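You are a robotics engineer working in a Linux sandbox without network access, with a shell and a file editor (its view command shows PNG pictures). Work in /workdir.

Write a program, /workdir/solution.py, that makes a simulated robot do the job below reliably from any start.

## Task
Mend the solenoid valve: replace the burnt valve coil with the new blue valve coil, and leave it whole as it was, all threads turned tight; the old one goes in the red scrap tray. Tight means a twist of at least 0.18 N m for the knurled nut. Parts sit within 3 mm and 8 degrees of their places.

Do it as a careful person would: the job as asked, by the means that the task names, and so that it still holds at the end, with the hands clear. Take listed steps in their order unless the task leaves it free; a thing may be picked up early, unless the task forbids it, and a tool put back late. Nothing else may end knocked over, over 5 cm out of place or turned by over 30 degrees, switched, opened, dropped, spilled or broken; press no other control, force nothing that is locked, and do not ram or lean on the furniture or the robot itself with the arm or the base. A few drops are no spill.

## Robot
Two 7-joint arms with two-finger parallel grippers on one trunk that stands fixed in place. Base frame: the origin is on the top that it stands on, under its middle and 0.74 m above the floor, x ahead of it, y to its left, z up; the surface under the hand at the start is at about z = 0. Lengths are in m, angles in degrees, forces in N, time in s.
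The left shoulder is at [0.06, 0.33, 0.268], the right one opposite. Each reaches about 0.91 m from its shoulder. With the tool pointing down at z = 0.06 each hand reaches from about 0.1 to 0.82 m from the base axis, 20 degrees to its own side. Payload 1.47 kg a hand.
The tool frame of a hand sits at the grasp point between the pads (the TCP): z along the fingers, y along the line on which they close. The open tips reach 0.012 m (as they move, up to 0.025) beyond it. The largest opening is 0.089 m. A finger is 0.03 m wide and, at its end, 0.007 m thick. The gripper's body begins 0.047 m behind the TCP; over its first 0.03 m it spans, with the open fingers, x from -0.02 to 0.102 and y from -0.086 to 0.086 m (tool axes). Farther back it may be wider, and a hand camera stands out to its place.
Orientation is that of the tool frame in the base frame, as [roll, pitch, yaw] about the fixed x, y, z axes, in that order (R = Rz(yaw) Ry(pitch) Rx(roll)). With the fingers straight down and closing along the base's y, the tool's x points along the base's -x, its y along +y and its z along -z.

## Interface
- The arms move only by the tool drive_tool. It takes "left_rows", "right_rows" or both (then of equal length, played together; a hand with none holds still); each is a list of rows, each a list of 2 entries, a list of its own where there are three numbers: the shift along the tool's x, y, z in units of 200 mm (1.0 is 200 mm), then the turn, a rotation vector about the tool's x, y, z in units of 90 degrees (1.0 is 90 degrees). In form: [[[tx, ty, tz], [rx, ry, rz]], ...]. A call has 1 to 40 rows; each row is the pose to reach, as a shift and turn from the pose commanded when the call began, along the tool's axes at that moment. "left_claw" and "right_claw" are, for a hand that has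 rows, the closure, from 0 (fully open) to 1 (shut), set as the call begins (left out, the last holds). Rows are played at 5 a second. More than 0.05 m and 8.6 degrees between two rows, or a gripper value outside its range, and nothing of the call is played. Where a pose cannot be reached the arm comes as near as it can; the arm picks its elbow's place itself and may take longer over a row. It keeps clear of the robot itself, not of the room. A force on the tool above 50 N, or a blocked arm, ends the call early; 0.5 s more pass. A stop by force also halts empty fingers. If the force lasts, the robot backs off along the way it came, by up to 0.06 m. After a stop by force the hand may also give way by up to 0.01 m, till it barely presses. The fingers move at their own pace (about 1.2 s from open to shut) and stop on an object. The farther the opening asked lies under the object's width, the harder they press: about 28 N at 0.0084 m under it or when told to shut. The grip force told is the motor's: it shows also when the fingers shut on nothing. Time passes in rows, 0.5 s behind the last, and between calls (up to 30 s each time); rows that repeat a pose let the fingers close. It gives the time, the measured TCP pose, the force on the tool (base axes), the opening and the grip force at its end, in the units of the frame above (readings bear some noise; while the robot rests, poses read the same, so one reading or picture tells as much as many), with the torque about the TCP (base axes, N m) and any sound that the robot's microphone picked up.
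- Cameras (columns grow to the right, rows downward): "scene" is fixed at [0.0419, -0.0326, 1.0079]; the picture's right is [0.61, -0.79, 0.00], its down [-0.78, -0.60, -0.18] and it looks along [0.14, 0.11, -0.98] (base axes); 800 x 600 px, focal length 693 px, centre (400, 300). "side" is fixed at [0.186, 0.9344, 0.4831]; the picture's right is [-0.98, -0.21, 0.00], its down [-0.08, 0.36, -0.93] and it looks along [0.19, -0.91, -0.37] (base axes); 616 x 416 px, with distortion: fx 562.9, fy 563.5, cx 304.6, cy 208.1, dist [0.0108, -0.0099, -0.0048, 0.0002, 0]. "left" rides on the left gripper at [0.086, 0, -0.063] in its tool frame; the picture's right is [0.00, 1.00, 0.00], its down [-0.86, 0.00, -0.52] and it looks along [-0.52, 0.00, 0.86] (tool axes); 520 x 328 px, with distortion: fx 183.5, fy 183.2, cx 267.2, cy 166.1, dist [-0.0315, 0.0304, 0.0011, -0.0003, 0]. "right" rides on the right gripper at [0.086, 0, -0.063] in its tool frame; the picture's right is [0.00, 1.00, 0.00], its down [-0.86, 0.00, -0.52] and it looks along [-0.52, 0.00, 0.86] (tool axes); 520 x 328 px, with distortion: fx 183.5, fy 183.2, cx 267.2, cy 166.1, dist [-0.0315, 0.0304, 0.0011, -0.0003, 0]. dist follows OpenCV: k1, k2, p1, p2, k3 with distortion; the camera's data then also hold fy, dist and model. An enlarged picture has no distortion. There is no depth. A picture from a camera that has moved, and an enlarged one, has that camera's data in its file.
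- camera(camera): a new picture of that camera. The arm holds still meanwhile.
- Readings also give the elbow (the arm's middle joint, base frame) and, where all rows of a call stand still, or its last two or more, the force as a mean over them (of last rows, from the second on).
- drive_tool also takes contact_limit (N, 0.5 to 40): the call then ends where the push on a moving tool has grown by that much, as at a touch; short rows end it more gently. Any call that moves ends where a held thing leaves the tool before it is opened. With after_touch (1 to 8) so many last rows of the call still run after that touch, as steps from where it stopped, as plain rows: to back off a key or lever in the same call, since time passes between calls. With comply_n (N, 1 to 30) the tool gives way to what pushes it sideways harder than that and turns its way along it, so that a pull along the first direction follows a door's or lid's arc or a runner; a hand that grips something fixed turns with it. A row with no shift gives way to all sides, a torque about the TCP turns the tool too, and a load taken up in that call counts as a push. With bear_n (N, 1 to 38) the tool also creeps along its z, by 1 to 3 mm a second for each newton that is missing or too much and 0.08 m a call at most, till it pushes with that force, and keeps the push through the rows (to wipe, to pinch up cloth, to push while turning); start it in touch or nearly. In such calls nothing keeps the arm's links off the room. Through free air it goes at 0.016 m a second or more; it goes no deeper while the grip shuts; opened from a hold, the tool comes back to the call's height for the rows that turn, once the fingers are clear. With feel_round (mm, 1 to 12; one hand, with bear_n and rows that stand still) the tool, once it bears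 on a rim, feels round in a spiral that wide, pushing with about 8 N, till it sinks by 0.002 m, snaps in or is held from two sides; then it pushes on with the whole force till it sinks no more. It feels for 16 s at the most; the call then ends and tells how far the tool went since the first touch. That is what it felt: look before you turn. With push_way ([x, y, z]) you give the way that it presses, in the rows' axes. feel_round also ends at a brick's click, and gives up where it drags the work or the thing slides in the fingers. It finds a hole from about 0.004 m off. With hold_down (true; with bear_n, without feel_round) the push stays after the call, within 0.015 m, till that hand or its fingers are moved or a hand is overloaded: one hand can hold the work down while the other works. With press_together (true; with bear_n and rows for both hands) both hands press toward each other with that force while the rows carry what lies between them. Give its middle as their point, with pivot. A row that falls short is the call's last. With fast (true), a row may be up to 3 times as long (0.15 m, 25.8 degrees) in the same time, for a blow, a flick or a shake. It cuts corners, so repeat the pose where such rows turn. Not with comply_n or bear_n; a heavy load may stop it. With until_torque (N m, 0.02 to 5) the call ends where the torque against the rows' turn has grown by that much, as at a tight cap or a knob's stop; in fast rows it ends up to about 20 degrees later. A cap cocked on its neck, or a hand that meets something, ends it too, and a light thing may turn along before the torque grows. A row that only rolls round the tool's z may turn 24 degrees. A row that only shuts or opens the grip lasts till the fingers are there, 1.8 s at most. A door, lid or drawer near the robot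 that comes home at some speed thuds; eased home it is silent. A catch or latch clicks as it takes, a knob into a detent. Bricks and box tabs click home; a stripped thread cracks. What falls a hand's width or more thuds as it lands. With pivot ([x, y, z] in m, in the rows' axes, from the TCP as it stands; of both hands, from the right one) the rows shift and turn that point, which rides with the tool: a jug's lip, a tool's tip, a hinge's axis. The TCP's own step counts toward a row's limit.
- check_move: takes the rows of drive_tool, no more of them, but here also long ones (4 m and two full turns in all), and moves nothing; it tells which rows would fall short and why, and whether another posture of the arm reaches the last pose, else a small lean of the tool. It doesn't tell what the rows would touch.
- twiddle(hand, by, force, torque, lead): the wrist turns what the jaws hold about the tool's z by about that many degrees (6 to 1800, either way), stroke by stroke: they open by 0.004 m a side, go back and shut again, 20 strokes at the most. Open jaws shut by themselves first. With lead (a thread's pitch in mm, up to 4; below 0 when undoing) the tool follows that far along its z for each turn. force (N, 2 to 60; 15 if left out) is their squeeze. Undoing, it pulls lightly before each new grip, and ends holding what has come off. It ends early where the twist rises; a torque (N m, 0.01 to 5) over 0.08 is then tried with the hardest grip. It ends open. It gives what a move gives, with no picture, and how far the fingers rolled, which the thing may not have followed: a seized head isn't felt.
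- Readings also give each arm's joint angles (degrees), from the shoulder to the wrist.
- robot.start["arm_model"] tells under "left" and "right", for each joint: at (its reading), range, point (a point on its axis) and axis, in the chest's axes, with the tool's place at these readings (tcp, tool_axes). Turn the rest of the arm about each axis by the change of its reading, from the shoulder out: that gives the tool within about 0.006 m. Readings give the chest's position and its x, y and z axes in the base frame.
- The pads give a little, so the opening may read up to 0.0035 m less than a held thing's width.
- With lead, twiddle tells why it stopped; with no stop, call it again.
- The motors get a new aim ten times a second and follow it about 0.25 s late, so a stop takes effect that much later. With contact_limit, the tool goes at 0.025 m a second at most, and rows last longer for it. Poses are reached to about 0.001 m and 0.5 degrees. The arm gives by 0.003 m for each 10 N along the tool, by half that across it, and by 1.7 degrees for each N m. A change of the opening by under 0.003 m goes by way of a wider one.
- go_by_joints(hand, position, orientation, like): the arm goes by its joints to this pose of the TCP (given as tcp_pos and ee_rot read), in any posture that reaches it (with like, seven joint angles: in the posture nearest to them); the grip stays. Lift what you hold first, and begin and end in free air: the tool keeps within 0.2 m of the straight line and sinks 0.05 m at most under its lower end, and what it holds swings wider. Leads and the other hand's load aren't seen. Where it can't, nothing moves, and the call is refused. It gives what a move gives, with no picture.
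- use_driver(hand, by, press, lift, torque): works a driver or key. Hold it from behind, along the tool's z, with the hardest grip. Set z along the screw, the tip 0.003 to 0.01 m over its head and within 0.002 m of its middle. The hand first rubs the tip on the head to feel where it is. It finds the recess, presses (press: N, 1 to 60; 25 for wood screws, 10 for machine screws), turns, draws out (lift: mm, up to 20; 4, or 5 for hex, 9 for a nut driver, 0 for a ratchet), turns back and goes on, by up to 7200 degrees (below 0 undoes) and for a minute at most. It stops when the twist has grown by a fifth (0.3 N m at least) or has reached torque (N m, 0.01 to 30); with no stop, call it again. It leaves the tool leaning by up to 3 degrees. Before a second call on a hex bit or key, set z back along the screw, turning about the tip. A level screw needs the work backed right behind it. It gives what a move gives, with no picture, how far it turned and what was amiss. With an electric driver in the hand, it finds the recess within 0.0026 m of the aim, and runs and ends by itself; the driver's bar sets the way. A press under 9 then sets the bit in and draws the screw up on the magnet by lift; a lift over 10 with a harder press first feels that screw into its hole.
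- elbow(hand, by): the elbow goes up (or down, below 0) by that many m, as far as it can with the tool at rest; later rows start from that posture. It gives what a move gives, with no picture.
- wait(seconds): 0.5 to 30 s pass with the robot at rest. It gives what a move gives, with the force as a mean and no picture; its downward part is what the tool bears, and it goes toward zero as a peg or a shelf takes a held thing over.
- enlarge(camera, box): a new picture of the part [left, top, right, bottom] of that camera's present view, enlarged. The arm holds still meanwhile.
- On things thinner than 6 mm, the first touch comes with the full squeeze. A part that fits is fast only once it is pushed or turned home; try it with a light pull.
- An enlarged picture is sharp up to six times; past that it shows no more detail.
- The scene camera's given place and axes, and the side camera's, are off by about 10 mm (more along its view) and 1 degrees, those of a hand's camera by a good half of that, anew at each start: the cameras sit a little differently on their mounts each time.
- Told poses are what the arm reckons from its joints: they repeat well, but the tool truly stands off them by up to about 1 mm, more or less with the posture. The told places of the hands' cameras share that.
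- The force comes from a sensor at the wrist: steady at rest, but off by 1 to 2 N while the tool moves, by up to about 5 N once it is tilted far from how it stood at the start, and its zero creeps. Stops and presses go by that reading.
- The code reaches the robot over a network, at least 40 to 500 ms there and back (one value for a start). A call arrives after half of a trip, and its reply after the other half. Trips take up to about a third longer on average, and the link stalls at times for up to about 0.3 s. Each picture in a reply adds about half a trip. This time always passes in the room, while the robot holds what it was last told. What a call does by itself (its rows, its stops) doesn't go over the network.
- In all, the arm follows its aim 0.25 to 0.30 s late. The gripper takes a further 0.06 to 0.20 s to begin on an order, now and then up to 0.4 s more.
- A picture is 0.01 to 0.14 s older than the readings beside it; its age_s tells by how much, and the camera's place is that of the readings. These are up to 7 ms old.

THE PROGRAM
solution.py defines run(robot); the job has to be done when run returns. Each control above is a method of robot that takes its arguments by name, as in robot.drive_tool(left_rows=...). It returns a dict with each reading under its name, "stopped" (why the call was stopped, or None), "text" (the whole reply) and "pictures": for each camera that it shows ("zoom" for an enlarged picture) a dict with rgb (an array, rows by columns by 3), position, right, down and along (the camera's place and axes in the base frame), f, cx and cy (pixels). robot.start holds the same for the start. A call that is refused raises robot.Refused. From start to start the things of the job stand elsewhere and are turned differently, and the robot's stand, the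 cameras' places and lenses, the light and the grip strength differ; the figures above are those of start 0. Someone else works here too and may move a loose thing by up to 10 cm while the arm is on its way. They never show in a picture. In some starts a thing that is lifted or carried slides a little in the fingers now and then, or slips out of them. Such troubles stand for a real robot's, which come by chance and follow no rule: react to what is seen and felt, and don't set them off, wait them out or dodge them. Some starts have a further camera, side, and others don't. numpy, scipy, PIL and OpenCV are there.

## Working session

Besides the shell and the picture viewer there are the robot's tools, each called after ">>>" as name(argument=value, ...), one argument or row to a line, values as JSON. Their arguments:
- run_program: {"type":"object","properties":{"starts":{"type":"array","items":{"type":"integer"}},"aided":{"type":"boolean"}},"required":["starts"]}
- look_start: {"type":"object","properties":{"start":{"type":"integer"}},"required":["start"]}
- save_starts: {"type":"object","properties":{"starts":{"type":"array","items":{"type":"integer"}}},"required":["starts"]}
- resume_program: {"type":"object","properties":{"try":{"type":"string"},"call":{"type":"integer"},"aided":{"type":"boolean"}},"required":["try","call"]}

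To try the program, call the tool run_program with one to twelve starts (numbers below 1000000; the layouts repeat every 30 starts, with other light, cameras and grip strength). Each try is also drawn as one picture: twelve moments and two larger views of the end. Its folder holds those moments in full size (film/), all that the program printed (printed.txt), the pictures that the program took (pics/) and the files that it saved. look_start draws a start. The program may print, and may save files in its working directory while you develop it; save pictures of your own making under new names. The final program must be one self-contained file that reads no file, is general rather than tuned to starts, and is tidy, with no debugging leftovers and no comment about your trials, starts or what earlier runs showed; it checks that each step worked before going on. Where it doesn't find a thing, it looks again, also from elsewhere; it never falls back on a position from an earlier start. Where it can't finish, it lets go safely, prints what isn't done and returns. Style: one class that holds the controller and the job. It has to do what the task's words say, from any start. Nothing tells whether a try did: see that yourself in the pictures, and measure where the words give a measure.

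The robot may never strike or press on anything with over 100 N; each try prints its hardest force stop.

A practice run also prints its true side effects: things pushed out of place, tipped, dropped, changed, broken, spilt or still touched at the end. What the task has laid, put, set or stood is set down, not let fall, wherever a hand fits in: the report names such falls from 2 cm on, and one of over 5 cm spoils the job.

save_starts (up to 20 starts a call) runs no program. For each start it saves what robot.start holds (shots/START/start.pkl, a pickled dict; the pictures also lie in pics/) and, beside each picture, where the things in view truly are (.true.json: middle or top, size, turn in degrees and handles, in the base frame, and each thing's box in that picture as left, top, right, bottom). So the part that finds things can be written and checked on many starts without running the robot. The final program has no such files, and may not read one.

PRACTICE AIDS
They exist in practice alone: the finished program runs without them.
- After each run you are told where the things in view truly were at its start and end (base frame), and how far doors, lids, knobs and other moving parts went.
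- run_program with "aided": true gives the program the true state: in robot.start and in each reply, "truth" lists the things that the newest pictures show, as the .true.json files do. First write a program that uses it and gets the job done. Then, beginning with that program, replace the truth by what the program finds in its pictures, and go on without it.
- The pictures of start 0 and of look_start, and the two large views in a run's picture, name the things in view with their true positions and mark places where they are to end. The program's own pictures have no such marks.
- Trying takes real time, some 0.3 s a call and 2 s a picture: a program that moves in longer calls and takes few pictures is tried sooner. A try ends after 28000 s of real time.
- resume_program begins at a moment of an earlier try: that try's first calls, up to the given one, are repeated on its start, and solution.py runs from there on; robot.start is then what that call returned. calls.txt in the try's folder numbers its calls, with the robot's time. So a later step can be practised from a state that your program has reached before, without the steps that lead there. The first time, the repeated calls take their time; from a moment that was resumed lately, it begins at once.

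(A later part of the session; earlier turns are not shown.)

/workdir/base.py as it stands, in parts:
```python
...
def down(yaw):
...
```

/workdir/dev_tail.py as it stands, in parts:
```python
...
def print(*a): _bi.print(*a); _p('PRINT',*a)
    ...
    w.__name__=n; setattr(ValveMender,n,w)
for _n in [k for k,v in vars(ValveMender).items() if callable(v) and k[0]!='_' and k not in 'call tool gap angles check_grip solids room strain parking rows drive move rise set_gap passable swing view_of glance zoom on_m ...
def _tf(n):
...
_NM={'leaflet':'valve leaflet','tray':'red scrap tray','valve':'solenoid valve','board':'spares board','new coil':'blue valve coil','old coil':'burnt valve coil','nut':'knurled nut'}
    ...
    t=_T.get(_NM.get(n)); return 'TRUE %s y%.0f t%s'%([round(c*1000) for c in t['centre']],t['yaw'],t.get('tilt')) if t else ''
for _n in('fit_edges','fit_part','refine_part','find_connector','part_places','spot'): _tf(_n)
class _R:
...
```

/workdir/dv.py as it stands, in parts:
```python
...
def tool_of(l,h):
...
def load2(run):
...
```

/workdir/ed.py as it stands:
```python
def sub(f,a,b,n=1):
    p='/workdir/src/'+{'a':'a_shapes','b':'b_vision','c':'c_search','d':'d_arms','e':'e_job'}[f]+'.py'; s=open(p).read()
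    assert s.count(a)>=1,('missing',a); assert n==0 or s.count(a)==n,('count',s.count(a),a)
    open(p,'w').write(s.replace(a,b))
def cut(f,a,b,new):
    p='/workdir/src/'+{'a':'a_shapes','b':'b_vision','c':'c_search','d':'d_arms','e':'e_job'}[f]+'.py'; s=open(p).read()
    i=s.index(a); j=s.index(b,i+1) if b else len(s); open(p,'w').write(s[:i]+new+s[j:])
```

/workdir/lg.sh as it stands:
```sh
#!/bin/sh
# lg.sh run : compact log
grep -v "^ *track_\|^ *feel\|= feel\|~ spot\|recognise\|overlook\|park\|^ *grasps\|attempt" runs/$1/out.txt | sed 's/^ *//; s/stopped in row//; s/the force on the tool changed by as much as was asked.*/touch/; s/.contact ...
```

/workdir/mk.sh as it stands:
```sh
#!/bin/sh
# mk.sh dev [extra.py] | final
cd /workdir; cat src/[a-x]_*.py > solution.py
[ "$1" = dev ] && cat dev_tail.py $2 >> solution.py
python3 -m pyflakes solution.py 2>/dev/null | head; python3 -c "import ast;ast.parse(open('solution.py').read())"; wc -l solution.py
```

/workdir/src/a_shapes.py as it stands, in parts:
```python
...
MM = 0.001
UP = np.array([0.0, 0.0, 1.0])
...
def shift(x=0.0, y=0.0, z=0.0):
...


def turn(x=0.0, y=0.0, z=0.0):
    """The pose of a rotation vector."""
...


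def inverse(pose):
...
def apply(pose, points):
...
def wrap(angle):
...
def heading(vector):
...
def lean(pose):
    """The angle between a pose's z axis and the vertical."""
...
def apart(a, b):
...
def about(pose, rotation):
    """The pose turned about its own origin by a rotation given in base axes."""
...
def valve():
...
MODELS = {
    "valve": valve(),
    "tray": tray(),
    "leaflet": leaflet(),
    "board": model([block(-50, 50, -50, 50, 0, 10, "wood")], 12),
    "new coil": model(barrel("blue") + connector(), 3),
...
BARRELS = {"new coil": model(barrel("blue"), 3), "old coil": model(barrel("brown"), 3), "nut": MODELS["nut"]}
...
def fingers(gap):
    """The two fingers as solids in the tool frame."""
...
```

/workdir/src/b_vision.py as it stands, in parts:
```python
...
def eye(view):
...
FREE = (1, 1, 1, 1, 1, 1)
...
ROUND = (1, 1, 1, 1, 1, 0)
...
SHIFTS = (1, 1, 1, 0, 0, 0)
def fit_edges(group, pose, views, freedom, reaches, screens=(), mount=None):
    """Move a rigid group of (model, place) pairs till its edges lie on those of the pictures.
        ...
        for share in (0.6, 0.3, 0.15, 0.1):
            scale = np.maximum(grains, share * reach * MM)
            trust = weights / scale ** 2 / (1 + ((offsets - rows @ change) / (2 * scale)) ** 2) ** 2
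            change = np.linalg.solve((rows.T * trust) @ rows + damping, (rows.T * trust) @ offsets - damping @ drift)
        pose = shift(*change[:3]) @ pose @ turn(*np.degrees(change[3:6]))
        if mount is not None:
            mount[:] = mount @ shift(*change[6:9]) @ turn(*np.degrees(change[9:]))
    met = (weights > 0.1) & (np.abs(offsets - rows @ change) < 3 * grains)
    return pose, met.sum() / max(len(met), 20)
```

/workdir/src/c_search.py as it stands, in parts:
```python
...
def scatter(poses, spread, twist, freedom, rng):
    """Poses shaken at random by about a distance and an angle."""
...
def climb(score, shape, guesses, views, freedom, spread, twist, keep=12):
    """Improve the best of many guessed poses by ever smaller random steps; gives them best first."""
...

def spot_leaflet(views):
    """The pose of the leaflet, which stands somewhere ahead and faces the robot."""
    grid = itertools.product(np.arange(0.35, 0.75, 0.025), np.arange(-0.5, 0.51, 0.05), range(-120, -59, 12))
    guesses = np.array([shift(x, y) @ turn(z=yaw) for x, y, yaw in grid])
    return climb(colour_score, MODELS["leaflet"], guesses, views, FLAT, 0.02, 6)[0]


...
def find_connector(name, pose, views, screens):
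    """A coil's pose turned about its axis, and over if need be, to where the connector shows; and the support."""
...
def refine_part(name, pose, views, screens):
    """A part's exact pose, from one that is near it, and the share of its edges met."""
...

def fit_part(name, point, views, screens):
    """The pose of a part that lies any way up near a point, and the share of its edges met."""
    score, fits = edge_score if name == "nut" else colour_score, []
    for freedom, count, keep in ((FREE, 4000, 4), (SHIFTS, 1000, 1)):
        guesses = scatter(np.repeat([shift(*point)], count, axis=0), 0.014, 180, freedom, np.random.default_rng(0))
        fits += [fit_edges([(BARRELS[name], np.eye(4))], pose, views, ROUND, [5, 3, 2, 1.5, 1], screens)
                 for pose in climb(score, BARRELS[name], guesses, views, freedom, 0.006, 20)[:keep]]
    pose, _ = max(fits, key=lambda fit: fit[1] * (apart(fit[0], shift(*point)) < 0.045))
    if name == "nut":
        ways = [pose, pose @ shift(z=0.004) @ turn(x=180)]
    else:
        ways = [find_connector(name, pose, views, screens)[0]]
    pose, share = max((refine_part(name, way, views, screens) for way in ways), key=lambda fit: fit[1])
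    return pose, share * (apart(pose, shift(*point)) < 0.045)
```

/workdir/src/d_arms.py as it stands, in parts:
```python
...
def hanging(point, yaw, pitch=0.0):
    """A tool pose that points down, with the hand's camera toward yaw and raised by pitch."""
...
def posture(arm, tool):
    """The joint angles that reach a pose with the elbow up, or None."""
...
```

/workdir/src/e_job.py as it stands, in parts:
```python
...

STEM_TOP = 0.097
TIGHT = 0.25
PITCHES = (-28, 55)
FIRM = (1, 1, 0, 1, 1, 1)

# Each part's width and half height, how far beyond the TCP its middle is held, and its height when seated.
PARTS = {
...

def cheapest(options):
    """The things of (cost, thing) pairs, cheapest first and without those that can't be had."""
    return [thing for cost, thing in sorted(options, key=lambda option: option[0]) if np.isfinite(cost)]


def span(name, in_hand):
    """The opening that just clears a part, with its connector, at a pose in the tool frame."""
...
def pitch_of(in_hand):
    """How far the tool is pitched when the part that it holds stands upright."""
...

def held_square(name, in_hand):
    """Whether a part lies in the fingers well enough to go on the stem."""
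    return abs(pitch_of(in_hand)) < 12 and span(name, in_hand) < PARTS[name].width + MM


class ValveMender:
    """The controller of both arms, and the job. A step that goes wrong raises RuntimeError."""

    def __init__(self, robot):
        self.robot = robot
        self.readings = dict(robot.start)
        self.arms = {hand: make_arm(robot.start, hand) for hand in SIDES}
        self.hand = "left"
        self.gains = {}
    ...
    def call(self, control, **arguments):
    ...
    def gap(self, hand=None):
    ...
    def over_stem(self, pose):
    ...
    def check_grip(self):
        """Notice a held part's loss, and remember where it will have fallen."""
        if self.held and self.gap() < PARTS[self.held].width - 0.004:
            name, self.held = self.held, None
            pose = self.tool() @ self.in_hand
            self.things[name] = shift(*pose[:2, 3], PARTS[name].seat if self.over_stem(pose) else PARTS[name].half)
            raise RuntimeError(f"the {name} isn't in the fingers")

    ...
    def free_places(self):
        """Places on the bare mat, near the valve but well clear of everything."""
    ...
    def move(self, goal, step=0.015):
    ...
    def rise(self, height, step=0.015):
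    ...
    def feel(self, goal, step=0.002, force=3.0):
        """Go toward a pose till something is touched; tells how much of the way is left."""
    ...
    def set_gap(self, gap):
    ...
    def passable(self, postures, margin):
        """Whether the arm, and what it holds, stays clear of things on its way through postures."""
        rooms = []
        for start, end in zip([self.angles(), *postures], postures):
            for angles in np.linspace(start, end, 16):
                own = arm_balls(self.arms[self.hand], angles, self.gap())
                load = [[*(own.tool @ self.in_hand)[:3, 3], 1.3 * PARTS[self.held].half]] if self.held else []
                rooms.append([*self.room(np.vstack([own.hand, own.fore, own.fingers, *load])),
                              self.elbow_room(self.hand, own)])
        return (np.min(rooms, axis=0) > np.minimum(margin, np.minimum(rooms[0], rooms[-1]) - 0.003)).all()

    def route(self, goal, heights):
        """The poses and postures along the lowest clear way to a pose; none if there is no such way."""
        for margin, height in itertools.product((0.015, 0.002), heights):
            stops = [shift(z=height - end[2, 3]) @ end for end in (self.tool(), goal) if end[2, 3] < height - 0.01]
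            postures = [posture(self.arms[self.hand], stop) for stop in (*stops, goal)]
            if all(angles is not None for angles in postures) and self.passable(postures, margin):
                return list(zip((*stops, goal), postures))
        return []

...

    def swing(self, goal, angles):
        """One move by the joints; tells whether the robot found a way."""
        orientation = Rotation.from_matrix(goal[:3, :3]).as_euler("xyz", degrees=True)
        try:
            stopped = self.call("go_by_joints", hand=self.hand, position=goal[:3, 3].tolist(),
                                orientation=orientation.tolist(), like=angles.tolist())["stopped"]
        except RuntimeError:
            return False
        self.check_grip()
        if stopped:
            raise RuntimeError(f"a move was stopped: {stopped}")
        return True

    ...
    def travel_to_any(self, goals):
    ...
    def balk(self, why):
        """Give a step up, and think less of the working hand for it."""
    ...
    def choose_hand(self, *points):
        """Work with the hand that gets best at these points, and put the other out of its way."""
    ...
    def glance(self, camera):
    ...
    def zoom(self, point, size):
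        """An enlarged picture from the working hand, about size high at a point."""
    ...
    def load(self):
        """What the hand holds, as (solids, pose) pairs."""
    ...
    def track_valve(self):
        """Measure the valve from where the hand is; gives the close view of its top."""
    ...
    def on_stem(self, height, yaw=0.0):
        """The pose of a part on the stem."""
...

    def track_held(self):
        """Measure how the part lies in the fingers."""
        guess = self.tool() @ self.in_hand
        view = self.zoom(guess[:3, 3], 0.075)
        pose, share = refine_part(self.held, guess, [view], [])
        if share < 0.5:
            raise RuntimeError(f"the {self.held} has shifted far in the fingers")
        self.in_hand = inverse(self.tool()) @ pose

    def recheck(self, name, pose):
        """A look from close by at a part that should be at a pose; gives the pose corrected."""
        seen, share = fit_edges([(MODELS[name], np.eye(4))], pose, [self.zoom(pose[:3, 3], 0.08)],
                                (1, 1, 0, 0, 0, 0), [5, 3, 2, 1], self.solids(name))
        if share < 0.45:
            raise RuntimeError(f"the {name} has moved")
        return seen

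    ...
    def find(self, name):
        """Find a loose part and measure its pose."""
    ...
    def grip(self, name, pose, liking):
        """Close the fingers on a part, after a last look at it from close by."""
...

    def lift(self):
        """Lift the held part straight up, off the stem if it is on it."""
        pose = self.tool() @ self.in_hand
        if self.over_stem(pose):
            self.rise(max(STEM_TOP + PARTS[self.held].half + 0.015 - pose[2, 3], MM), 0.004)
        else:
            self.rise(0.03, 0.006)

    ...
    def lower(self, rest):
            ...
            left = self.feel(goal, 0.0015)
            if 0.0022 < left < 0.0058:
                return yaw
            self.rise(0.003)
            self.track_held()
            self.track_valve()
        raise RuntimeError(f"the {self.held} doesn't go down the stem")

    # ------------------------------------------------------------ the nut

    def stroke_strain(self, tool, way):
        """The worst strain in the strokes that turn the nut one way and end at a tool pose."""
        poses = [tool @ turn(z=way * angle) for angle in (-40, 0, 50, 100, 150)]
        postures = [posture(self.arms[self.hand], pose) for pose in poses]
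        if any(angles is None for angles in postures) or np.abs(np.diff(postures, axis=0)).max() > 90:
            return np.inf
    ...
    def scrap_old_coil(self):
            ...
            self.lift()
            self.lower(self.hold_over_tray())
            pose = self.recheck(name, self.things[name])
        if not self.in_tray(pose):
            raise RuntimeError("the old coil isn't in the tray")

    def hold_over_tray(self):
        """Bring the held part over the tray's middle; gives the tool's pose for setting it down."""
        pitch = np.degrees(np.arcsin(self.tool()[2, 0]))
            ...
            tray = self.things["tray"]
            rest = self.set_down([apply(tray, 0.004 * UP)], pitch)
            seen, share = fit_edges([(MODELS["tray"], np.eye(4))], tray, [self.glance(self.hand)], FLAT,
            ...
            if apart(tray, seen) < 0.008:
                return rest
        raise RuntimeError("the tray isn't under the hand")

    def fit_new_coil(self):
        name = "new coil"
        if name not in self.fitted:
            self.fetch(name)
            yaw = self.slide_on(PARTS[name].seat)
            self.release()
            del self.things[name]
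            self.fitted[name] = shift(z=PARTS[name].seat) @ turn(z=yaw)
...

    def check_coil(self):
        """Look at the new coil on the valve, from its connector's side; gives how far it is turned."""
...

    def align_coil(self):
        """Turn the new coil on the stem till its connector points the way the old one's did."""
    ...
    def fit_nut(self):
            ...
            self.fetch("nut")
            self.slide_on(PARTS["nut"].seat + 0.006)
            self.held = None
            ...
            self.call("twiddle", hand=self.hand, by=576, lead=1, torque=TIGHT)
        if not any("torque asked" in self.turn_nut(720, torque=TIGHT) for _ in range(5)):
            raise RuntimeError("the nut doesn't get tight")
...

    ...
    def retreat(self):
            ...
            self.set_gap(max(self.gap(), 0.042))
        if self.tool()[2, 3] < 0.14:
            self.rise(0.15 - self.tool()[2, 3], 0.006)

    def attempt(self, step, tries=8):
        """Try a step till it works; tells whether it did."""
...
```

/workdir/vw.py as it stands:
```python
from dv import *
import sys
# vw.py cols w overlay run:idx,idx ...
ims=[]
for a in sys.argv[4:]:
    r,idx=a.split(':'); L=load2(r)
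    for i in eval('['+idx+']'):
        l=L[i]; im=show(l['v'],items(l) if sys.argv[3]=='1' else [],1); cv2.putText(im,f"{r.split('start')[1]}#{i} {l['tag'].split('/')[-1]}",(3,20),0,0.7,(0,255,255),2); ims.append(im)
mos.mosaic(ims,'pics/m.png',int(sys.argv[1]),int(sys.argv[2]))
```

```bash
cd /workdir && ./lg.sh 012_start33 | grep -B5 "isn't in the\|fit_part" | grep -v "^> go_by.*g88\|^--\|^inspect\|^find\|c0.0" | sed 's/; the comm.*//' | cut -c1-150; echo; ./lg.sh 012_start56 | grep -B12 "no way" | head -30 | cut -c1-150
```

```text
~ fit_part new coil (<381.1 453.2 19.2 y75.3 l0.2>,0.9135) TRUE [385, 451, 19] y75 t0 #36
> l  t310 <381.4 453.6 66.3 y-14.7 l0.5v> g40.0
slide_on 0.069
hold_over_stem
> go_by l  t311 <381.0 453.5 169.9 y-14.8 l0.4v> g40.0 q [-23, -21, 2, 148, 1, 52, -37]
> go_by l  t314 <389.9 173.4 170.7 y-171.6 l0.2v> g0.0 q [25, -16, 0, 143, 0, 53, -146] STOP stopped: the held thing left the tool
PRINT fit_new_coil: the new coil isn't in the fingers
~ fit_part new coil (<405.1 191.7 68.5 y167.5 l42.1>,0.32) TRUE [398, 269, 21] y-122 t90 #40
~ part_places new coil ([399.7 273.7  20. ]) TRUE [398, 269, 21] y-122 t90 #41
~ fit_part new coil (<399.7 273.5 19.9 y-53.6 l89.5>,0.809) TRUE [398, 269, 21] y-122 t90 #44
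> go_by l  t367 <414.1 325.0 100.3 y-60.0 l54.9v> g47.6 q [-24, -3, -3, 156, 75, 58, -147]
> go_by l  t368 <414.6 325.2 75.5 y-60.1 l54.9v> g47.6 q [-23, 3, -3, 154, 78, 57, -152]
= set_down <414.1 325.1 34.9 y-60.0 l55.0v> 
lower <414.1 325.1 34.9 y-60.0 l55.0v>
> l {3.0} t370 <415.7 325.1 54.3 y-60.4 l55.4v> g34.0 STOP  7: touch
PRINT fit_new_coil: the new coil isn't in the fingers
~ fit_part new coil (<403.0 345.3 19.2 y-86.1 l0.2>,0.937) TRUE [399, 343, 19] y-86 t0 #48
~ fit_part nut (<260.0 135.8 7.4 y-0.0 l0.3>,0.9643) TRUE [260, 135, 8] y-114 t0 #61
> l  t461 <259.5 135.7 57.9 y-45.1 l0.3v> g28.0
slide_on 0.1015
hold_over_stem
> go_by l  t463 <260.1 135.4 170.7 y-45.1 l0.3v> g27.2 q [43, -35, 1, 158, 1, 57, -2] heard: thud
> go_by l  t464 <282.5 138.7 172.8 y-32.5 l0.3v> g0.0 q [38, -32, 2, 156, 2, 57, 7] STOP stopped: the held thing left the tool
PRINT fit_nut: the nut isn't in the fingers
~ fit_part nut (<262.8 132.8 7.4 y20.1 l0.6>,0.9603) TRUE [262, 132, 8] y-124 t0 #65

> go_by r  t343 <304.4 150.4 85.3 y-18.1 l16.0v> g88.8 q [65, 34, 0, 92, -6, 69, 86]
> r {c0.4} t345 <304.3 150.0 85.4 y-18.1 l16.1v> g54.0
recheck new coil <303.1 132.2 24.7 y71.9 l16.2>
~ fe new coil (<303.3 132.2 24.7 y71.9 l16.2>,1) TRUE [306, 130, 24] y71 t17 #37
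= recheck <303.3 132.2 24.7 y71.9 l16.2> 
> r {6.0} t349 <303.6 135.2 36.6 y-18.2 l16.2v> g54.0
> r {c1.0} t352 <303.4 135.5 36.9 y-18.1 l16.1v> g40.0
= grip None in_hand <-0.2 -0.4 12.3 y-90.0 l0.1v> pitch 0.1
lift
> r  t354 <303.5 136.0 67.0 y-18.2 l16.2v> g40.0
slide_on 0.069
hold_over_stem
balk there is no way to where the hand is needed
PRINT fit_new_coil: there is no way to where the hand is needed
--
> go_by r  t394 <320.5 -236.6 82.4 y0.7 l0.2v> g88.8 q [19, -23, 1, 166, 1, 37, 18]
> r {c0.4} t396 <320.5 -236.6 82.4 y0.8 l0.1v> g54.0
recheck new coil <320.8 -237.0 19.4 y90.7 l0.1>
~ fe new coil (<320.8 -237.2 19.4 y90.7 l0.1>,0.9867) TRUE [324, -238, 19] y90 t0 #41
= recheck <320.8 -237.2 19.4 y90.7 l0.1> 
> r {6.0} t400 <321.1 -237.2 32.6 y0.8 l0.4v> g54.0
> r {c1.0} t402 <320.9 -237.2 32.5 y0.8 l0.4v> g40.0
= grip None in_hand <-0.4 -0.1 13.2 y-89.9 l0.3v> pitch 0.0
lift
> r  t404 <320.5 -237.4 62.5 y0.8 l0.3v> g40.0
slide_on 0.069
hold_over_stem
balk there is no way to where the hand is needed
PRINT fit_new_coil: there is no way to where the hand is needed
--
```

```bash
cd /workdir && cat > mv.py <<'E'
import pickle,sys,numpy as np
for r in sys.argv[1:]:
    L=pickle.load(open(f'runs/{r}/log.pkl','rb')); p={}
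    for i,l in enumerate(L):
        for n in('solenoid valve','valve leaflet','red scrap tray','spares board'):
            if n in l['T']:
                c=np.array([*l['T'][n]['centre'][:2],l['T'][n]['yaw']/1000])*1000
                if n in p and abs(c-p[n]).max()>1.5: print(r,i,l['tag'].split('/')[-4:],n,p[n],'->',c); p[n]=c
                p.setdefault(n,c)
E
python3 mv.py 012_start{33,32,56,30,78}; ./lg.sh 012_start33 | sed -n '/#44/,/^lower/p' | cut -c1-150; ./lg.sh 012_start56 | grep "choose_hand None\|twidd" | cut -c1-170 | head -7
```

```text
012_start33 38 ['fetch', 'find', 'inspect'] valve leaflet [588. 204. -86.] -> [597. 204. -87.]
012_start32 61 ['turn_nut', 'track_nut', 'track_valve', 'valve_views'] solenoid valve [ 191.  162. -101.] -> [ 192.  164. -101.]
~ fit_part new coil (<399.7 273.5 19.9 y-53.6 l89.5>,0.809) TRUE [398, 269, 21] y-122 t90 #44
= inspect <399.7 273.5 19.9 y-53.6 l89.5> 
= find <399.7 273.5 19.9 y-53.6 l89.5> 
grip new coil <399.7 273.5 19.9 y-53.6 l89.5> .
= grasps (<400.6 274.8 33.8 y-31.8 l6.9v>,<398.8 271.9 40.8 y-31.7 l8.1v>,<402.3 277.6 35.0 y-31.9 l21.9v>,..17) 
> go_by l  t355 <403.5 279.8 84.0 y-31.5 l6.9v> g88.8 q [6, -6, 0, 150, 10, 39, -34]
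> l {c0.21} t356 <403.6 279.9 83.6 y-31.6 l6.9v> g70.8
recheck new coil <399.7 273.5 19.9 y-53.6 l89.5>
~ fe new coil (<399.8 273.4 19.9 y-53.6 l89.5>,0.9538) TRUE [398, 269, 21] y-122 t90 #45
= recheck <399.8 273.4 19.9 y-53.6 l89.5> 
> l {6.0} t359 <400.7 274.9 34.4 y-32.0 l6.9v> g70.8
> l {c1.0} t361 <400.5 274.9 34.4 y-32.0 l6.9v> g48.0
= grip None in_hand <0.0 0.0 14.6 y164.8 l90.5> pitch 89.5
lift
> l  t363 <400.5 274.7 63.8 y-32.0 l7.0v> g48.0
put_aside
set_down ([220.   54.7   0. ],[240.   54.7   0. ],[420.  314.7   0. ],..6) 55
> go_by l  t364 <400.8 274.0 100.2 y-32.0 l6.9v> g48.0 q [6, -9, 0, 150, 9, 43, -33]
> go_by l  t367 <414.1 325.0 100.3 y-60.0 l54.9v> g47.6 q [-24, -3, -3, 156, 75, 58, -147]
> go_by l  t368 <414.6 325.2 75.5 y-60.1 l54.9v> g47.6 q [-23, 3, -3, 154, 78, 57, -152]
= set_down <414.1 325.1 34.9 y-60.0 l55.0v> 
lower <414.1 325.1 34.9 y-60.0 l55.0v>
= choose_hand None right
> twidd r {'by': -720, 'lead': -1.0} t114 <174.5 -198.1 118.1 y179.7 l0.5v> g41.6 q [68, -68, -24, 179, -25, 70, -112] fingers rolled: -720.0 strokes: 6
> twidd r {'by': -720, 'lead': -1.0} t180 <174.9 -198.3 119.7 y-179.9 l0.5v> g41.6 q [68, -70, -25, 179, -25, 70, -112] fingers rolled: -720.0 strokes: 5
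> twidd r {'by': -720, 'lead': -1.0} t246 <174.9 -198.5 122.1 y179.8 l0.5v> g41.6 q [69, -69, -24, 178, -24, 71, -112] fingers rolled: -720.0 strokes: 5
> twidd r {'by': -720, 'lead': -1.0} t268 <174.7 -198.7 126.9 y-170.2 l0.0v> g27.6 q [81, -76, -36, 177, -36, 78, -111] STOP it has come off its thread and is still held 
= choose_hand None right
= choose_hand None right
```

```bash
cd /workdir && grep -A14 -m1 "isn't in the" runs/012_start33/out.txt | tail -2 | cut -c1-10;  ./lg.sh 012_start33 | sed -n "/isn't in the/,/#40/p" | head -24 | grep "go_by" | cut -c1-150; grep -n "heard" runs/012_start33/out.txt | sed 's/  */ /g; s/ F .*heard/ heard/' | cut -c1-100; ./lg.sh 012_start32 | sed -n '/^slide_on 0.10/,$p' | grep "twidd\|fe valve.*,0\.[6-9]\|{3.0}" | cut -c1-170 | head -14; python3 vw.py 3 520 1 012_start33:37,38,41
```

```text
          
          
> go_by l  t323 <427.0 160.3 159.2 y-20.2 l0.2v> g88.8 q [21, -7, 4, 137, 1, 50, 4]
> go_by l  t327 <349.8 173.9 159.4 y180.0 l0.1v> g88.8 q [30, -22, -2, 151, -1, 51, -151] #38
> go_by l  t333 <396.6 213.7 159.6 y79.9 l0.1v> g88.8 q [16, -17, 2, 146, 1, 51, 98] #39
313: > go_by l t314 <389.9 173.4 170.7 y-171.6 l0.2v> heard: thud
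496: > go_by l t463 <260.1 135.4 170.7 y-45.1 l0.3v> heard: thud
~ fe valve (<191.6 162.6 -0.2 y-101.4 l0.1>,0.962) TRUE [191, 162, 49] y-101 t0 #52 #53
~ fe valve (<191.5 162.6 -0.3 y-101.3 l0.1>,0.9671) TRUE [191, 162, 49] y-101 t0
~ fe valve (<191.6 162.8 -0.2 y-101.3 l0.1>,0.9856) TRUE [191, 162, 49] y-101 t0
> l {3.0} t369 <191.9 162.0 124.2 y3.5 l1.8v> g27.5 STOP  7: touch
> l {3.0} t370 <191.9 161.9 123.5 y3.5 l1.8v> g27.5 STOP  3: touch
> twidd l {'by': 576, 'lead': 1, 'torque': 0.25} t402 <190.1 162.6 121.6 y147.4 l1.7v> g41.6 q [80, -55, -31, 173, -30, 62, -136] fingers rolled: 576.0 strokes: 4
~ fe valve (<192.2 163.1 -0.2 y-101.5 l0.1>,0.9719) TRUE [191, 163, 49] y-101 t0
~ fe valve (<192.1 163.0 -0.2 y-101.6 l0.1>,0.9914) TRUE [191, 163, 49] y-101 t0 #59 #60
~ fe valve (<192.1 163.0 -0.2 y-101.5 l0.1>,0.9902) TRUE [191, 163, 49] y-101 t0
> twidd l {'by': 720, 'lead': 1.0, 'torque': 0.25} t454 <190.9 163.8 121.2 y-177.0 l0.2v> g41.6 q [76, -54, -28, 173, -26, 60, -105] fingers rolled: 720.0 strokes: 5
~ fe valve (<192.3 164.2 -0.2 y-101.7 l0.1>,0.9916) TRUE [192, 164, 49] y-101 t0 #61 #62
~ fe valve (<192.5 164.2 -0.2 y-101.7 l0.1>,0.9667) TRUE [192, 164, 49] y-101 t0
~ fe valve (<192.3 164.4 -0.2 y-101.6 l0.1>,0.9915) TRUE [192, 164, 49] y-101 t0 #63 #64
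~ fe valve (<192.4 164.3 -0.1 y-101.6 l0.1>,0.9935) TRUE [192, 164, 49] y-101 t0
```

View /workdir/pics/m.png

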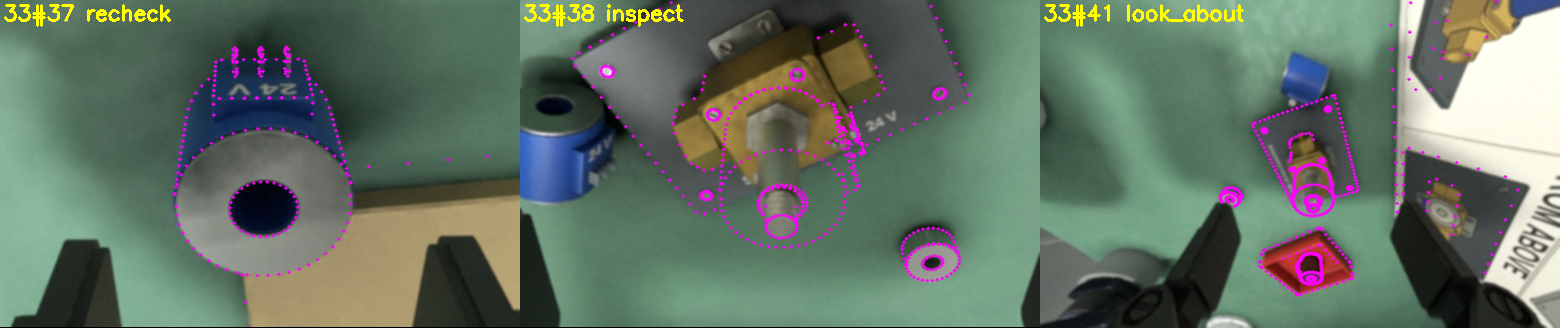

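```bash
cd /workdir && python3 - <<'E'
from ed import *
cut('c','def fit_part',None,'''def fit_barrel(name, point, views, screens):
    """The pose of a part that lies any way up near a point, apart from its turn and which end is its top."""
    score, fits = edge_score if name == "nut" else colour_score, []
    for freedom, count, keep in ((FREE, 4000, 4), (SHIFTS, 1000, 1)):
        guesses = scatter(np.repeat([shift(*point)], count, axis=0), 0.014, 180, freedom, np.random.default_rng(0))
        fits += [fit_edges([(BARRELS[name], np.eye(4))], pose, views, ROUND, [5, 3, 2, 1.5, 1], screens)
                 for pose in climb(score, BARRELS[name], guesses, views, freedom, 0.006, 20)[:keep]]
    return max(fits, key=lambda fit: fit[1] * (apart(fit[0], shift(*point)) < 0.045))[0]


def fit_part(name, point, views, screens):
    """The pose of a part that lies any way up near a point, and the share of its edges met."""
    pose = fit_barrel(name, point, views, screens)
    if name == "nut":
        ways = [pose, pose @ shift(z=0.004) @ turn(x=180)]
    else:
        ways = [find_connector(name, pose, views, screens)[0]]
    pose, share = max((refine_part(name, way, views, screens) for way in ways), key=lambda fit: fit[1])
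    return pose, share * (apart(pose, shift(*point)) < 0.045)


def fit_held(name, tool, in_hand, view):
    """The pose of a part that may have slid and pivoted between the pads, and the share of its edges met."""
    fits = [refine_part(name, tool @ in_hand, [view], [])]
    if fits[0][1] < 0.8:
        slides = np.arange(-0.02, 0.021, 0.002)
        guesses = np.array([tool @ shift(x, -in_hand[1, 3], z) @ about(in_hand, turn(y=angle))
                            for x, z, angle in itertools.product(slides, slides, range(-60, 61, 12))])
        scores = (edge_score if name == "nut" else colour_score)(BARRELS[name], guesses, [view])
        fits += [refine_part(name, guess, [view], []) for guess in guesses[np.argsort(-scores)[:6]]]
    return max(fits, key=lambda fit: fit[1])
''')
cut('e','# Each part\'s width','def cheapest','''# Each part's width and half height, how far beyond the TCP its middle is held, and the height of
# its middle when it is set on the stem and when it is home.
PARTS = {
    "nut": SimpleNamespace(width=0.028, half=0.0075, depth=0.0205, rest=0.1015, seat=0.0955),
    "old coil": SimpleNamespace(width=0.04, half=0.019, depth=0.013, rest=0.069, seat=0.069),
    "new coil": SimpleNamespace(width=0.04, half=0.019, depth=0.013, rest=0.069, seat=0.069),
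}


''')
cut('e','def held_square','class ValveMender','')
sub('e','STEM_TOP = 0.097','STEM_TOP = 0.098')
sub('e','PARTS[name].seat if self.over_stem(pose)','PARTS[name].rest if self.over_stem(pose)')
sub('e','''                load = [[*(own.tool @ self.in_hand)[:3, 3], 1.3 * PARTS[self.held].half]] if self.held else []
''','''                load = [[*(own.tool @ self.in_hand)[:3, 3], PARTS[self.held].half + 0.01]] if self.held else []
''')
cut('e','    def route','    def swing','''    def route(self, goal, lowest):
        """The poses and postures along the lowest clear way to a pose; none if there is no such way."""
        heights = [lowest, *(height for height in (0.1, 0.135, 0.17, 0.25, 0.36) if height > lowest)]
        for margin, height in itertools.product((0.015, 0.002), heights):
            stops = [shift(z=height - end[2, 3]) @ end for end in (self.tool(), goal) if end[2, 3] < height - 0.01]
            postures = [posture(self.arms[self.hand], stop) for stop in (*stops, goal)]
            if all(angles is not None for angles in postures) and self.passable(postures, margin):
                return list(zip((*stops, goal), postures))
        return []

    def travel(self, goal):
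        """Go by the joints to a pose, on a low way or else on a high one; tells whether there was one."""
        for lowest in (max(self.tool()[2, 3], goal[2, 3]) if self.held else 0.0, 0.25):
            legs = self.route(goal, lowest)
            if not legs:
                break
            if all(self.swing(*leg) for leg in legs):
                return True
        return False

''')
cut('e','    def track_held','    def recheck','''    def track_held(self):
        """Measure how the part lies in the fingers; tells whether the picture shows it."""
        view = self.zoom((self.tool() @ self.in_hand)[:3, 3], 0.075)
        pose, share = fit_held(self.held, self.tool(), self.in_hand, view)
        if share > 0.6:
            self.in_hand = inverse(self.tool()) @ pose
        return share > 0.6

''')
cut('e','    def lift(','    # ------------------------------------------------------------ the nut','''    def underside(self, tool):
        """The height of the lowest point of the fingers and of what they hold, at a tool pose."""
        solids = [(solid, tool) for solid in fingers(self.gap())]
        solids += [(solid, tool @ self.in_hand) for solid in MODELS[self.held].solids] if self.held else []
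        return min(apply(pose, end)[:, 2].min() for solid, pose in solids for end in (solid.foot, solid.top))

    def lift(self):
        """Lift the held part straight up, off the stem if it is on it, and see that it came along."""
        clear = 0.025 + (STEM_TOP if self.over_stem(self.tool() @ self.in_hand) else self.underside(self.tool()))
        for _ in range(3):
            if self.underside(self.tool()) > clear - 0.005:
                break
            self.rise(clear - self.underside(self.tool()), 0.005)
            self.track_held()

    def release(self):
        """Let go of the held part where it is, and draw the fingers off it."""
        name, self.held = self.held, None
        self.things[name] = self.tool() @ self.in_hand
        self.set_gap(self.gap() + 0.016)
        self.move(self.tool() @ shift(z=-0.04), 0.01)

    def hold_over(self, places, pitch):
        """Bring the held part over the first of some places at which it can be set down."""
        options = []
        for (rank, place), yaw in itertools.product(enumerate(places), range(0, 360, 30)):
            tool = hanging(place, yaw, pitch) @ shift(*-self.in_hand[:3, 3])
            tool = shift(z=place[2] - self.underside(tool)) @ tool
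            detour = abs(wrap(yaw - heading(self.tool()[:3, 0]))) / 900
            options.append((self.strain(shift(z=0.006) @ tool, self.gap() + 0.016) + 0.05 * rank + detour,
                            shift(z=0.03) @ tool))
        self.travel_to_any(cheapest(options))

    def set_down(self, level):
        """Lower the held part gently onto a surface at some height, and let go."""
        for _ in range(3):
            self.track_held()
            if 0.002 < self.feel(shift(z=level - self.underside(self.tool()) - 0.01) @ self.tool()) < 0.016:
                return self.release()
        raise RuntimeError(f"the {self.held} didn't come to rest where it should")

    def put_aside(self):
        """Stand the held part, if there is one, on the bare mat, as upright as the grip allows."""
        if self.held:
            self.hold_over(self.free_places(), np.clip(pitch_of(self.in_hand), *PITCHES))
            self.set_down(0.0)

    def fitting_cost(self, name, in_hand, yaw):
        """How awkward it is to put a part, held so, on the stem with some turn; infinite if it can't be done."""
        part = PARTS[name]
        if not PITCHES[0] - 5 < pitch_of(in_hand) < 45 or span(name, in_hand) > part.width + 0.003:
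            return np.inf
        strain = max(self.strain(self.on_stem(height, yaw) @ inverse(in_hand), part.width + 0.016, name)
                     for height in (part.rest, STEM_TOP + part.half + 0.02))
        return strain + (name != "nut" and yaw != 0) * (0.5 + abs(yaw) / 200)

    def fitting_turns(self):
        """The turns with which the held part can go on the stem, best first."""
        return cheapest((self.fitting_cost(self.held, self.in_hand, yaw), yaw) for yaw in range(-180, 180, 15))

    def fetch(self, name):
        """Get a part into the fingers so that it can go on the stem, setting it down for a new grip if need be."""
        def liking(in_hand):
            pitch = pitch_of(in_hand)
            cost = abs(pitch) / 40 + abs(pitch - np.clip(pitch, *PITCHES)) / 15 + 150 * span(name, in_hand)
            if name == "nut":
                return cost
            return cost + min(self.fitting_cost(name, in_hand, 0), 2.0) + 0.1 * in_hand[0, 1] + abs(in_hand[1, 1]) / 2

        for _ in range(7):
            self.put_aside()
            self.choose_hand(*((*self.things[thing][:2, 3], z) for thing, z in ((name, 0.05), ("valve", 0.12))
                               if thing in self.things))
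            self.grip(name, self.find(name), liking)
            self.lift()
            if self.fitting_turns():
                return
        self.balk(f"the {name} can't be gripped for fitting")

    def hold_over_stem(self):
        """Bring the held part into line with the stem, just over its tip; gives its turn on the valve."""
        height = STEM_TOP + PARTS[self.held].half
        self.travel_to_any([self.on_stem(height + 0.02, yaw) @ inverse(self.in_hand) for yaw in self.fitting_turns()])
        for _ in range(4):
            if not self.track_held():
                raise RuntimeError(f"the {self.held} isn't seen well in the fingers")
            self.track_valve()
            yaw = heading((inverse(self.things["valve"]) @ self.tool() @ self.in_hand)[:3, 0])
            yaw *= self.held == "nut" or abs(yaw) > 10
            if np.isinf(self.fitting_cost(self.held, self.in_hand, yaw)):
                raise RuntimeError(f"the {self.held} has turned in the fingers")
            goal = self.on_stem(height + 0.004, yaw) @ inverse(self.in_hand)
            if apart(goal, self.tool()) < MM:
                break
            self.move(goal, 0.005)
        return yaw

    def slide_on(self):
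        """Lower the held part over the stem and let go; where it catches, measure anew and try a little aside."""
        name, yaw = self.held, self.hold_over_stem()
        for radius, angle in [(0, 0), (0, 0), *itertools.product((0.7, 1.4), range(0, 360, 90))]:
            aside = shift(*turn(z=angle)[:3, 0] * radius * MM)
            goal = aside @ self.on_stem(PARTS[name].rest - 0.004, yaw) @ inverse(self.in_hand)
            self.move(shift(z=self.tool()[2, 3] - goal[2, 3]) @ goal)
            if 0.0018 < self.feel(goal, 0.0015) < 0.0062:
                self.release()
                del self.things[name]
                self.fitted[name] = shift(z=PARTS[name].rest) @ turn(z=yaw)
                return
            self.rise(0.003)
            self.track_held()
            self.track_valve()
        raise RuntimeError(f"the {name} doesn't go down the stem")

''')
sub('e','''            self.lower(self.hold_over_tray())
''','''            self.hold_over_tray()
            self.set_down(TRAY_FLOOR)
''')
sub('e','''"""Bring the held part over the tray's middle; gives the tool's pose for setting it down."""''','''"""Bring the held part over the tray's middle, at the pitch at which it was gripped."""''')
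sub('e','''            rest = self.set_down([apply(tray, 0.004 * UP)], pitch)''','''            self.hold_over([apply(tray, TRAY_FLOOR * UP)], pitch)''')
sub('e','''                return rest
''','''                return
''')
sub('e','TIGHT = 0.25\n','TRAY_FLOOR = 0.004\nTIGHT = 0.25\n')
cut('e','    def fit_new_coil','    def check_coil','''    def fit_new_coil(self):
        if "new coil" not in self.fitted:
            self.fetch("new coil")
            self.slide_on()
        self.align_coil()

''')
cut('e','''            self.slide_on(PARTS["nut"].seat + 0.006)''','''        if not any("torque''','''            self.slide_on()
''')
sub('e','''        if self.tool()[2, 3] < 0.14:
            self.rise(0.15 - self.tool()[2, 3], 0.006)''','''        if self.underside(self.tool()) < 0.115:
            self.rise(0.125 - self.underside(self.tool()), 0.006)''')
E
sed -i "s/in_tray likely_places/in_tray underside fitting_turns likely_places/; s/'refine_part',/'fit_held',/" dev_tail.py; ./mk.sh dev; cat > t13.py <<'E'
from dv import *
rng=np.random.default_rng(1)
for r in('012_start30','012_start33','012_start78','012_start32'):
    L=load2(r); seen=set()
    for i,l in enumerate(L):
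        if l['tag'].endswith('track_held') and l['held'] not in seen:
            name=l['held']; seen.add(name); T=tool_of(l,l['cam']); P0,q0=fit_held(name,T,l['in_hand'],l['v']); I=inverse(T)@P0; o=f'{r} {name} {q0:.2f}'; t=time.time()
            for k in range(5):
                g=shift(rng.uniform(-.012,.012),0,rng.uniform(-.015,.015))@about(I,turn(y=rng.uniform(-40,40)))
                P,q=fit_held(name,T,g,l['v']); o+=' | %.2f %.1fmm %.0f'%(q,apart(P,P0)*1000,lean(inverse(P)@P0))
            print(o,'%.1fs'%((time.time()-t)/5))
E
python3 t13.py
```

```text
1602 solution.py
012_start30 new coil 0.85 | 0.86 0.1mm 0 | 0.86 0.1mm 0 | 0.86 0.1mm 0 | 0.86 0.1mm 0 | 0.86 0.1mm 0 0.2s
012_start30 nut 0.99 | 0.99 0.0mm 0 | 0.62 6.6mm 86 | 0.62 6.6mm 86 | 0.99 0.0mm 0 | 0.62 6.6mm 86 0.3s
012_start33 new coil 0.96 | 0.96 0.0mm 0 | 0.96 0.0mm 0 | 0.96 0.0mm 0 | 0.95 0.0mm 0 | 0.96 0.0mm 0 0.2s
012_start33 nut 0.99 | 0.99 0.0mm 0 | 0.99 0.0mm 0 | 0.60 15.8mm 58 | 0.61 15.8mm 58 | 0.62 15.3mm 58 0.2s
012_start78 new coil 0.88 | 0.88 0.0mm 0 | 0.89 0.0mm 0 | 0.79 4.6mm 3 | 0.90 0.0mm 0 | 0.88 0.0mm 0 0.3s
012_start78 nut 0.99 | 0.99 0.1mm 0 | 0.73 29.9mm 53 | 1.00 0.1mm 0 | 1.00 0.1mm 0 | 1.00 0.1mm 0 0.3s
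012_start32 new coil 0.93 | 0.93 0.0mm 0 | 0.93 0.0mm 0 | 0.93 0.0mm 0 | 0.93 0.0mm 0 | 0.93 0.0mm 0 0.2s
012_start32 nut 0.96 | 0.98 0.1mm 0 | 0.87 28.5mm 4 | 0.68 6.8mm 60 | 0.96 0.0mm 0 | 0.99 0.1mm 0 0.1s
```

```bash
cd /workdir && python3 - <<'E'
from ed import *
cut('c','''        slides = np.arange(-0.02''','''    return max(fits, key=lambda fit: fit[1])
''','''        slides = np.arange(-0.02, 0.021, 0.0015)
        guesses = np.array([tool @ shift(x, -in_hand[1, 3], z) @ about(in_hand, turn(y=angle))
                            for x, z, angle in itertools.product(slides, slides, range(-60, 61, 10))])
        fits += [refine_part(name, guess, [view], [])
                 for guess in climb(SCORES[name], BARRELS[name], guesses, [view], SHIFTS, MM, 0, keep=24)]
''')
sub('c','''    score, fits = edge_score if name == "nut" else colour_score, []
''','''    fits = []
''')
sub('c','climb(score, BARRELS[name], guesses, views, freedom','climb(SCORES[name], BARRELS[name], guesses, views, freedom')
sub('c','''def spot_leaflet''','''SCORES = {"new coil": colour_score, "old coil": colour_score, "nut": edge_score}


def spot_leaflet''')
sub('c','''}


SCORES''','''}
SCORES''')
sub('b','max(len(met), 20)','max(len(met), 40)')
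sub('e','''        if share > 0.6:
            self.in_hand = inverse(self.tool()) @ pose
        return share > 0.6
''','''        if share > 0.7:
            self.in_hand = inverse(self.tool()) @ pose
        return share > 0.7
''')
E
python3 t13.py; ./mk.sh dev
```

```text
012_start30 new coil 0.85 | 0.86 0.1mm 0 | 0.86 0.1mm 0 | 0.86 0.1mm 0 | 0.86 0.1mm 0 | 0.86 0.1mm 0 0.6s
012_start30 nut 0.99 | 0.99 0.0mm 0 | 0.99 0.0mm 0 | 0.99 0.0mm 0 | 0.99 0.0mm 0 | 0.62 6.6mm 86 1.0s
012_start33 new coil 0.96 | 0.96 0.0mm 0 | 0.96 0.0mm 0 | 0.96 0.0mm 0 | 0.95 0.0mm 0 | 0.96 0.0mm 0 0.7s
012_start33 nut 0.99 | 0.99 0.0mm 0 | 0.99 0.0mm 0 | 0.67 31.0mm 55 | 0.67 30.4mm 55 | 0.66 30.9mm 55 0.6s
012_start78 new coil 0.88 | 0.89 0.0mm 0 | 0.90 0.0mm 0 | 0.90 0.0mm 0 | 0.89 0.0mm 0 | 0.88 0.0mm 0 1.1s
012_start78 nut 0.99 | 1.00 0.1mm 0 | 1.00 0.1mm 0 | 1.00 0.1mm 0 | 1.00 0.1mm 0 | 1.00 0.1mm 0 0.9s
012_start32 new coil 0.93 | 0.93 0.0mm 0 | 0.93 0.0mm 0 | 0.93 0.0mm 0 | 0.93 0.0mm 0 | 0.93 0.0mm 0 0.7s
012_start32 nut 0.96 | 0.98 0.1mm 0 | 0.99 0.2mm 0 | 0.70 7.6mm 60 | 0.96 0.0mm 0 | 0.99 0.1mm 0 0.4s
1603 solution.py
```

```bash
cd /workdir && sed -i 's/share > 0.7:/share > 0.72:/; s/return share > 0.7$/return share > 0.72/' src/e_job.py && cat > e6.py <<'E'
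def _main(j):
    rng=np.random.default_rng(int(abs(j.tool()[0,3])*1e4))
    def drops(name,n):
        def fetch(): j.fetch(name)
        for k in range(n):
            ok=j.attempt(fetch,5); t=_T[_NM[name]]
            print('TEST',name,k,ok,'tilt',t.get('tilt'))
            if not ok: return False
            v=j.things['valve'][:3,3]; P=[hanging((v[0]+rng.uniform(-.04,.1),v[1]+rng.uniform(-.12,.12),0.15),y,rng.choice([0,0,50])) for y in range(0,360,30)]
            j.travel_to_any([p for p in P if j.strain(p)<0.5]); p=j.tool()@j.in_hand; j.held=None; j.set_gap(0.06); j.things[name]=shift(*p[:2,3],PARTS[name].half)
            j.call('wait',seconds=2); j.glance(j.hand); t=_T[_NM[name]]; print('DROPPED',(inverse(j.things['valve'])@shift(*t['centre']))[:3,3]*1000,t.get('tilt'))
        return True
    all(j.attempt(s) for s in(j.survey,j.take_nut_off,j.scrap_old_coil)) and drops('new coil',3) and j.attempt(j.fit_new_coil)
    j.attempt(j.put_aside)
    drops('nut',3) and 'new coil' in j.fitted and j.attempt(j.fit_nut) and print('MENDED')
E
./mk.sh dev e6.py
```

```text
1618 solution.py
```

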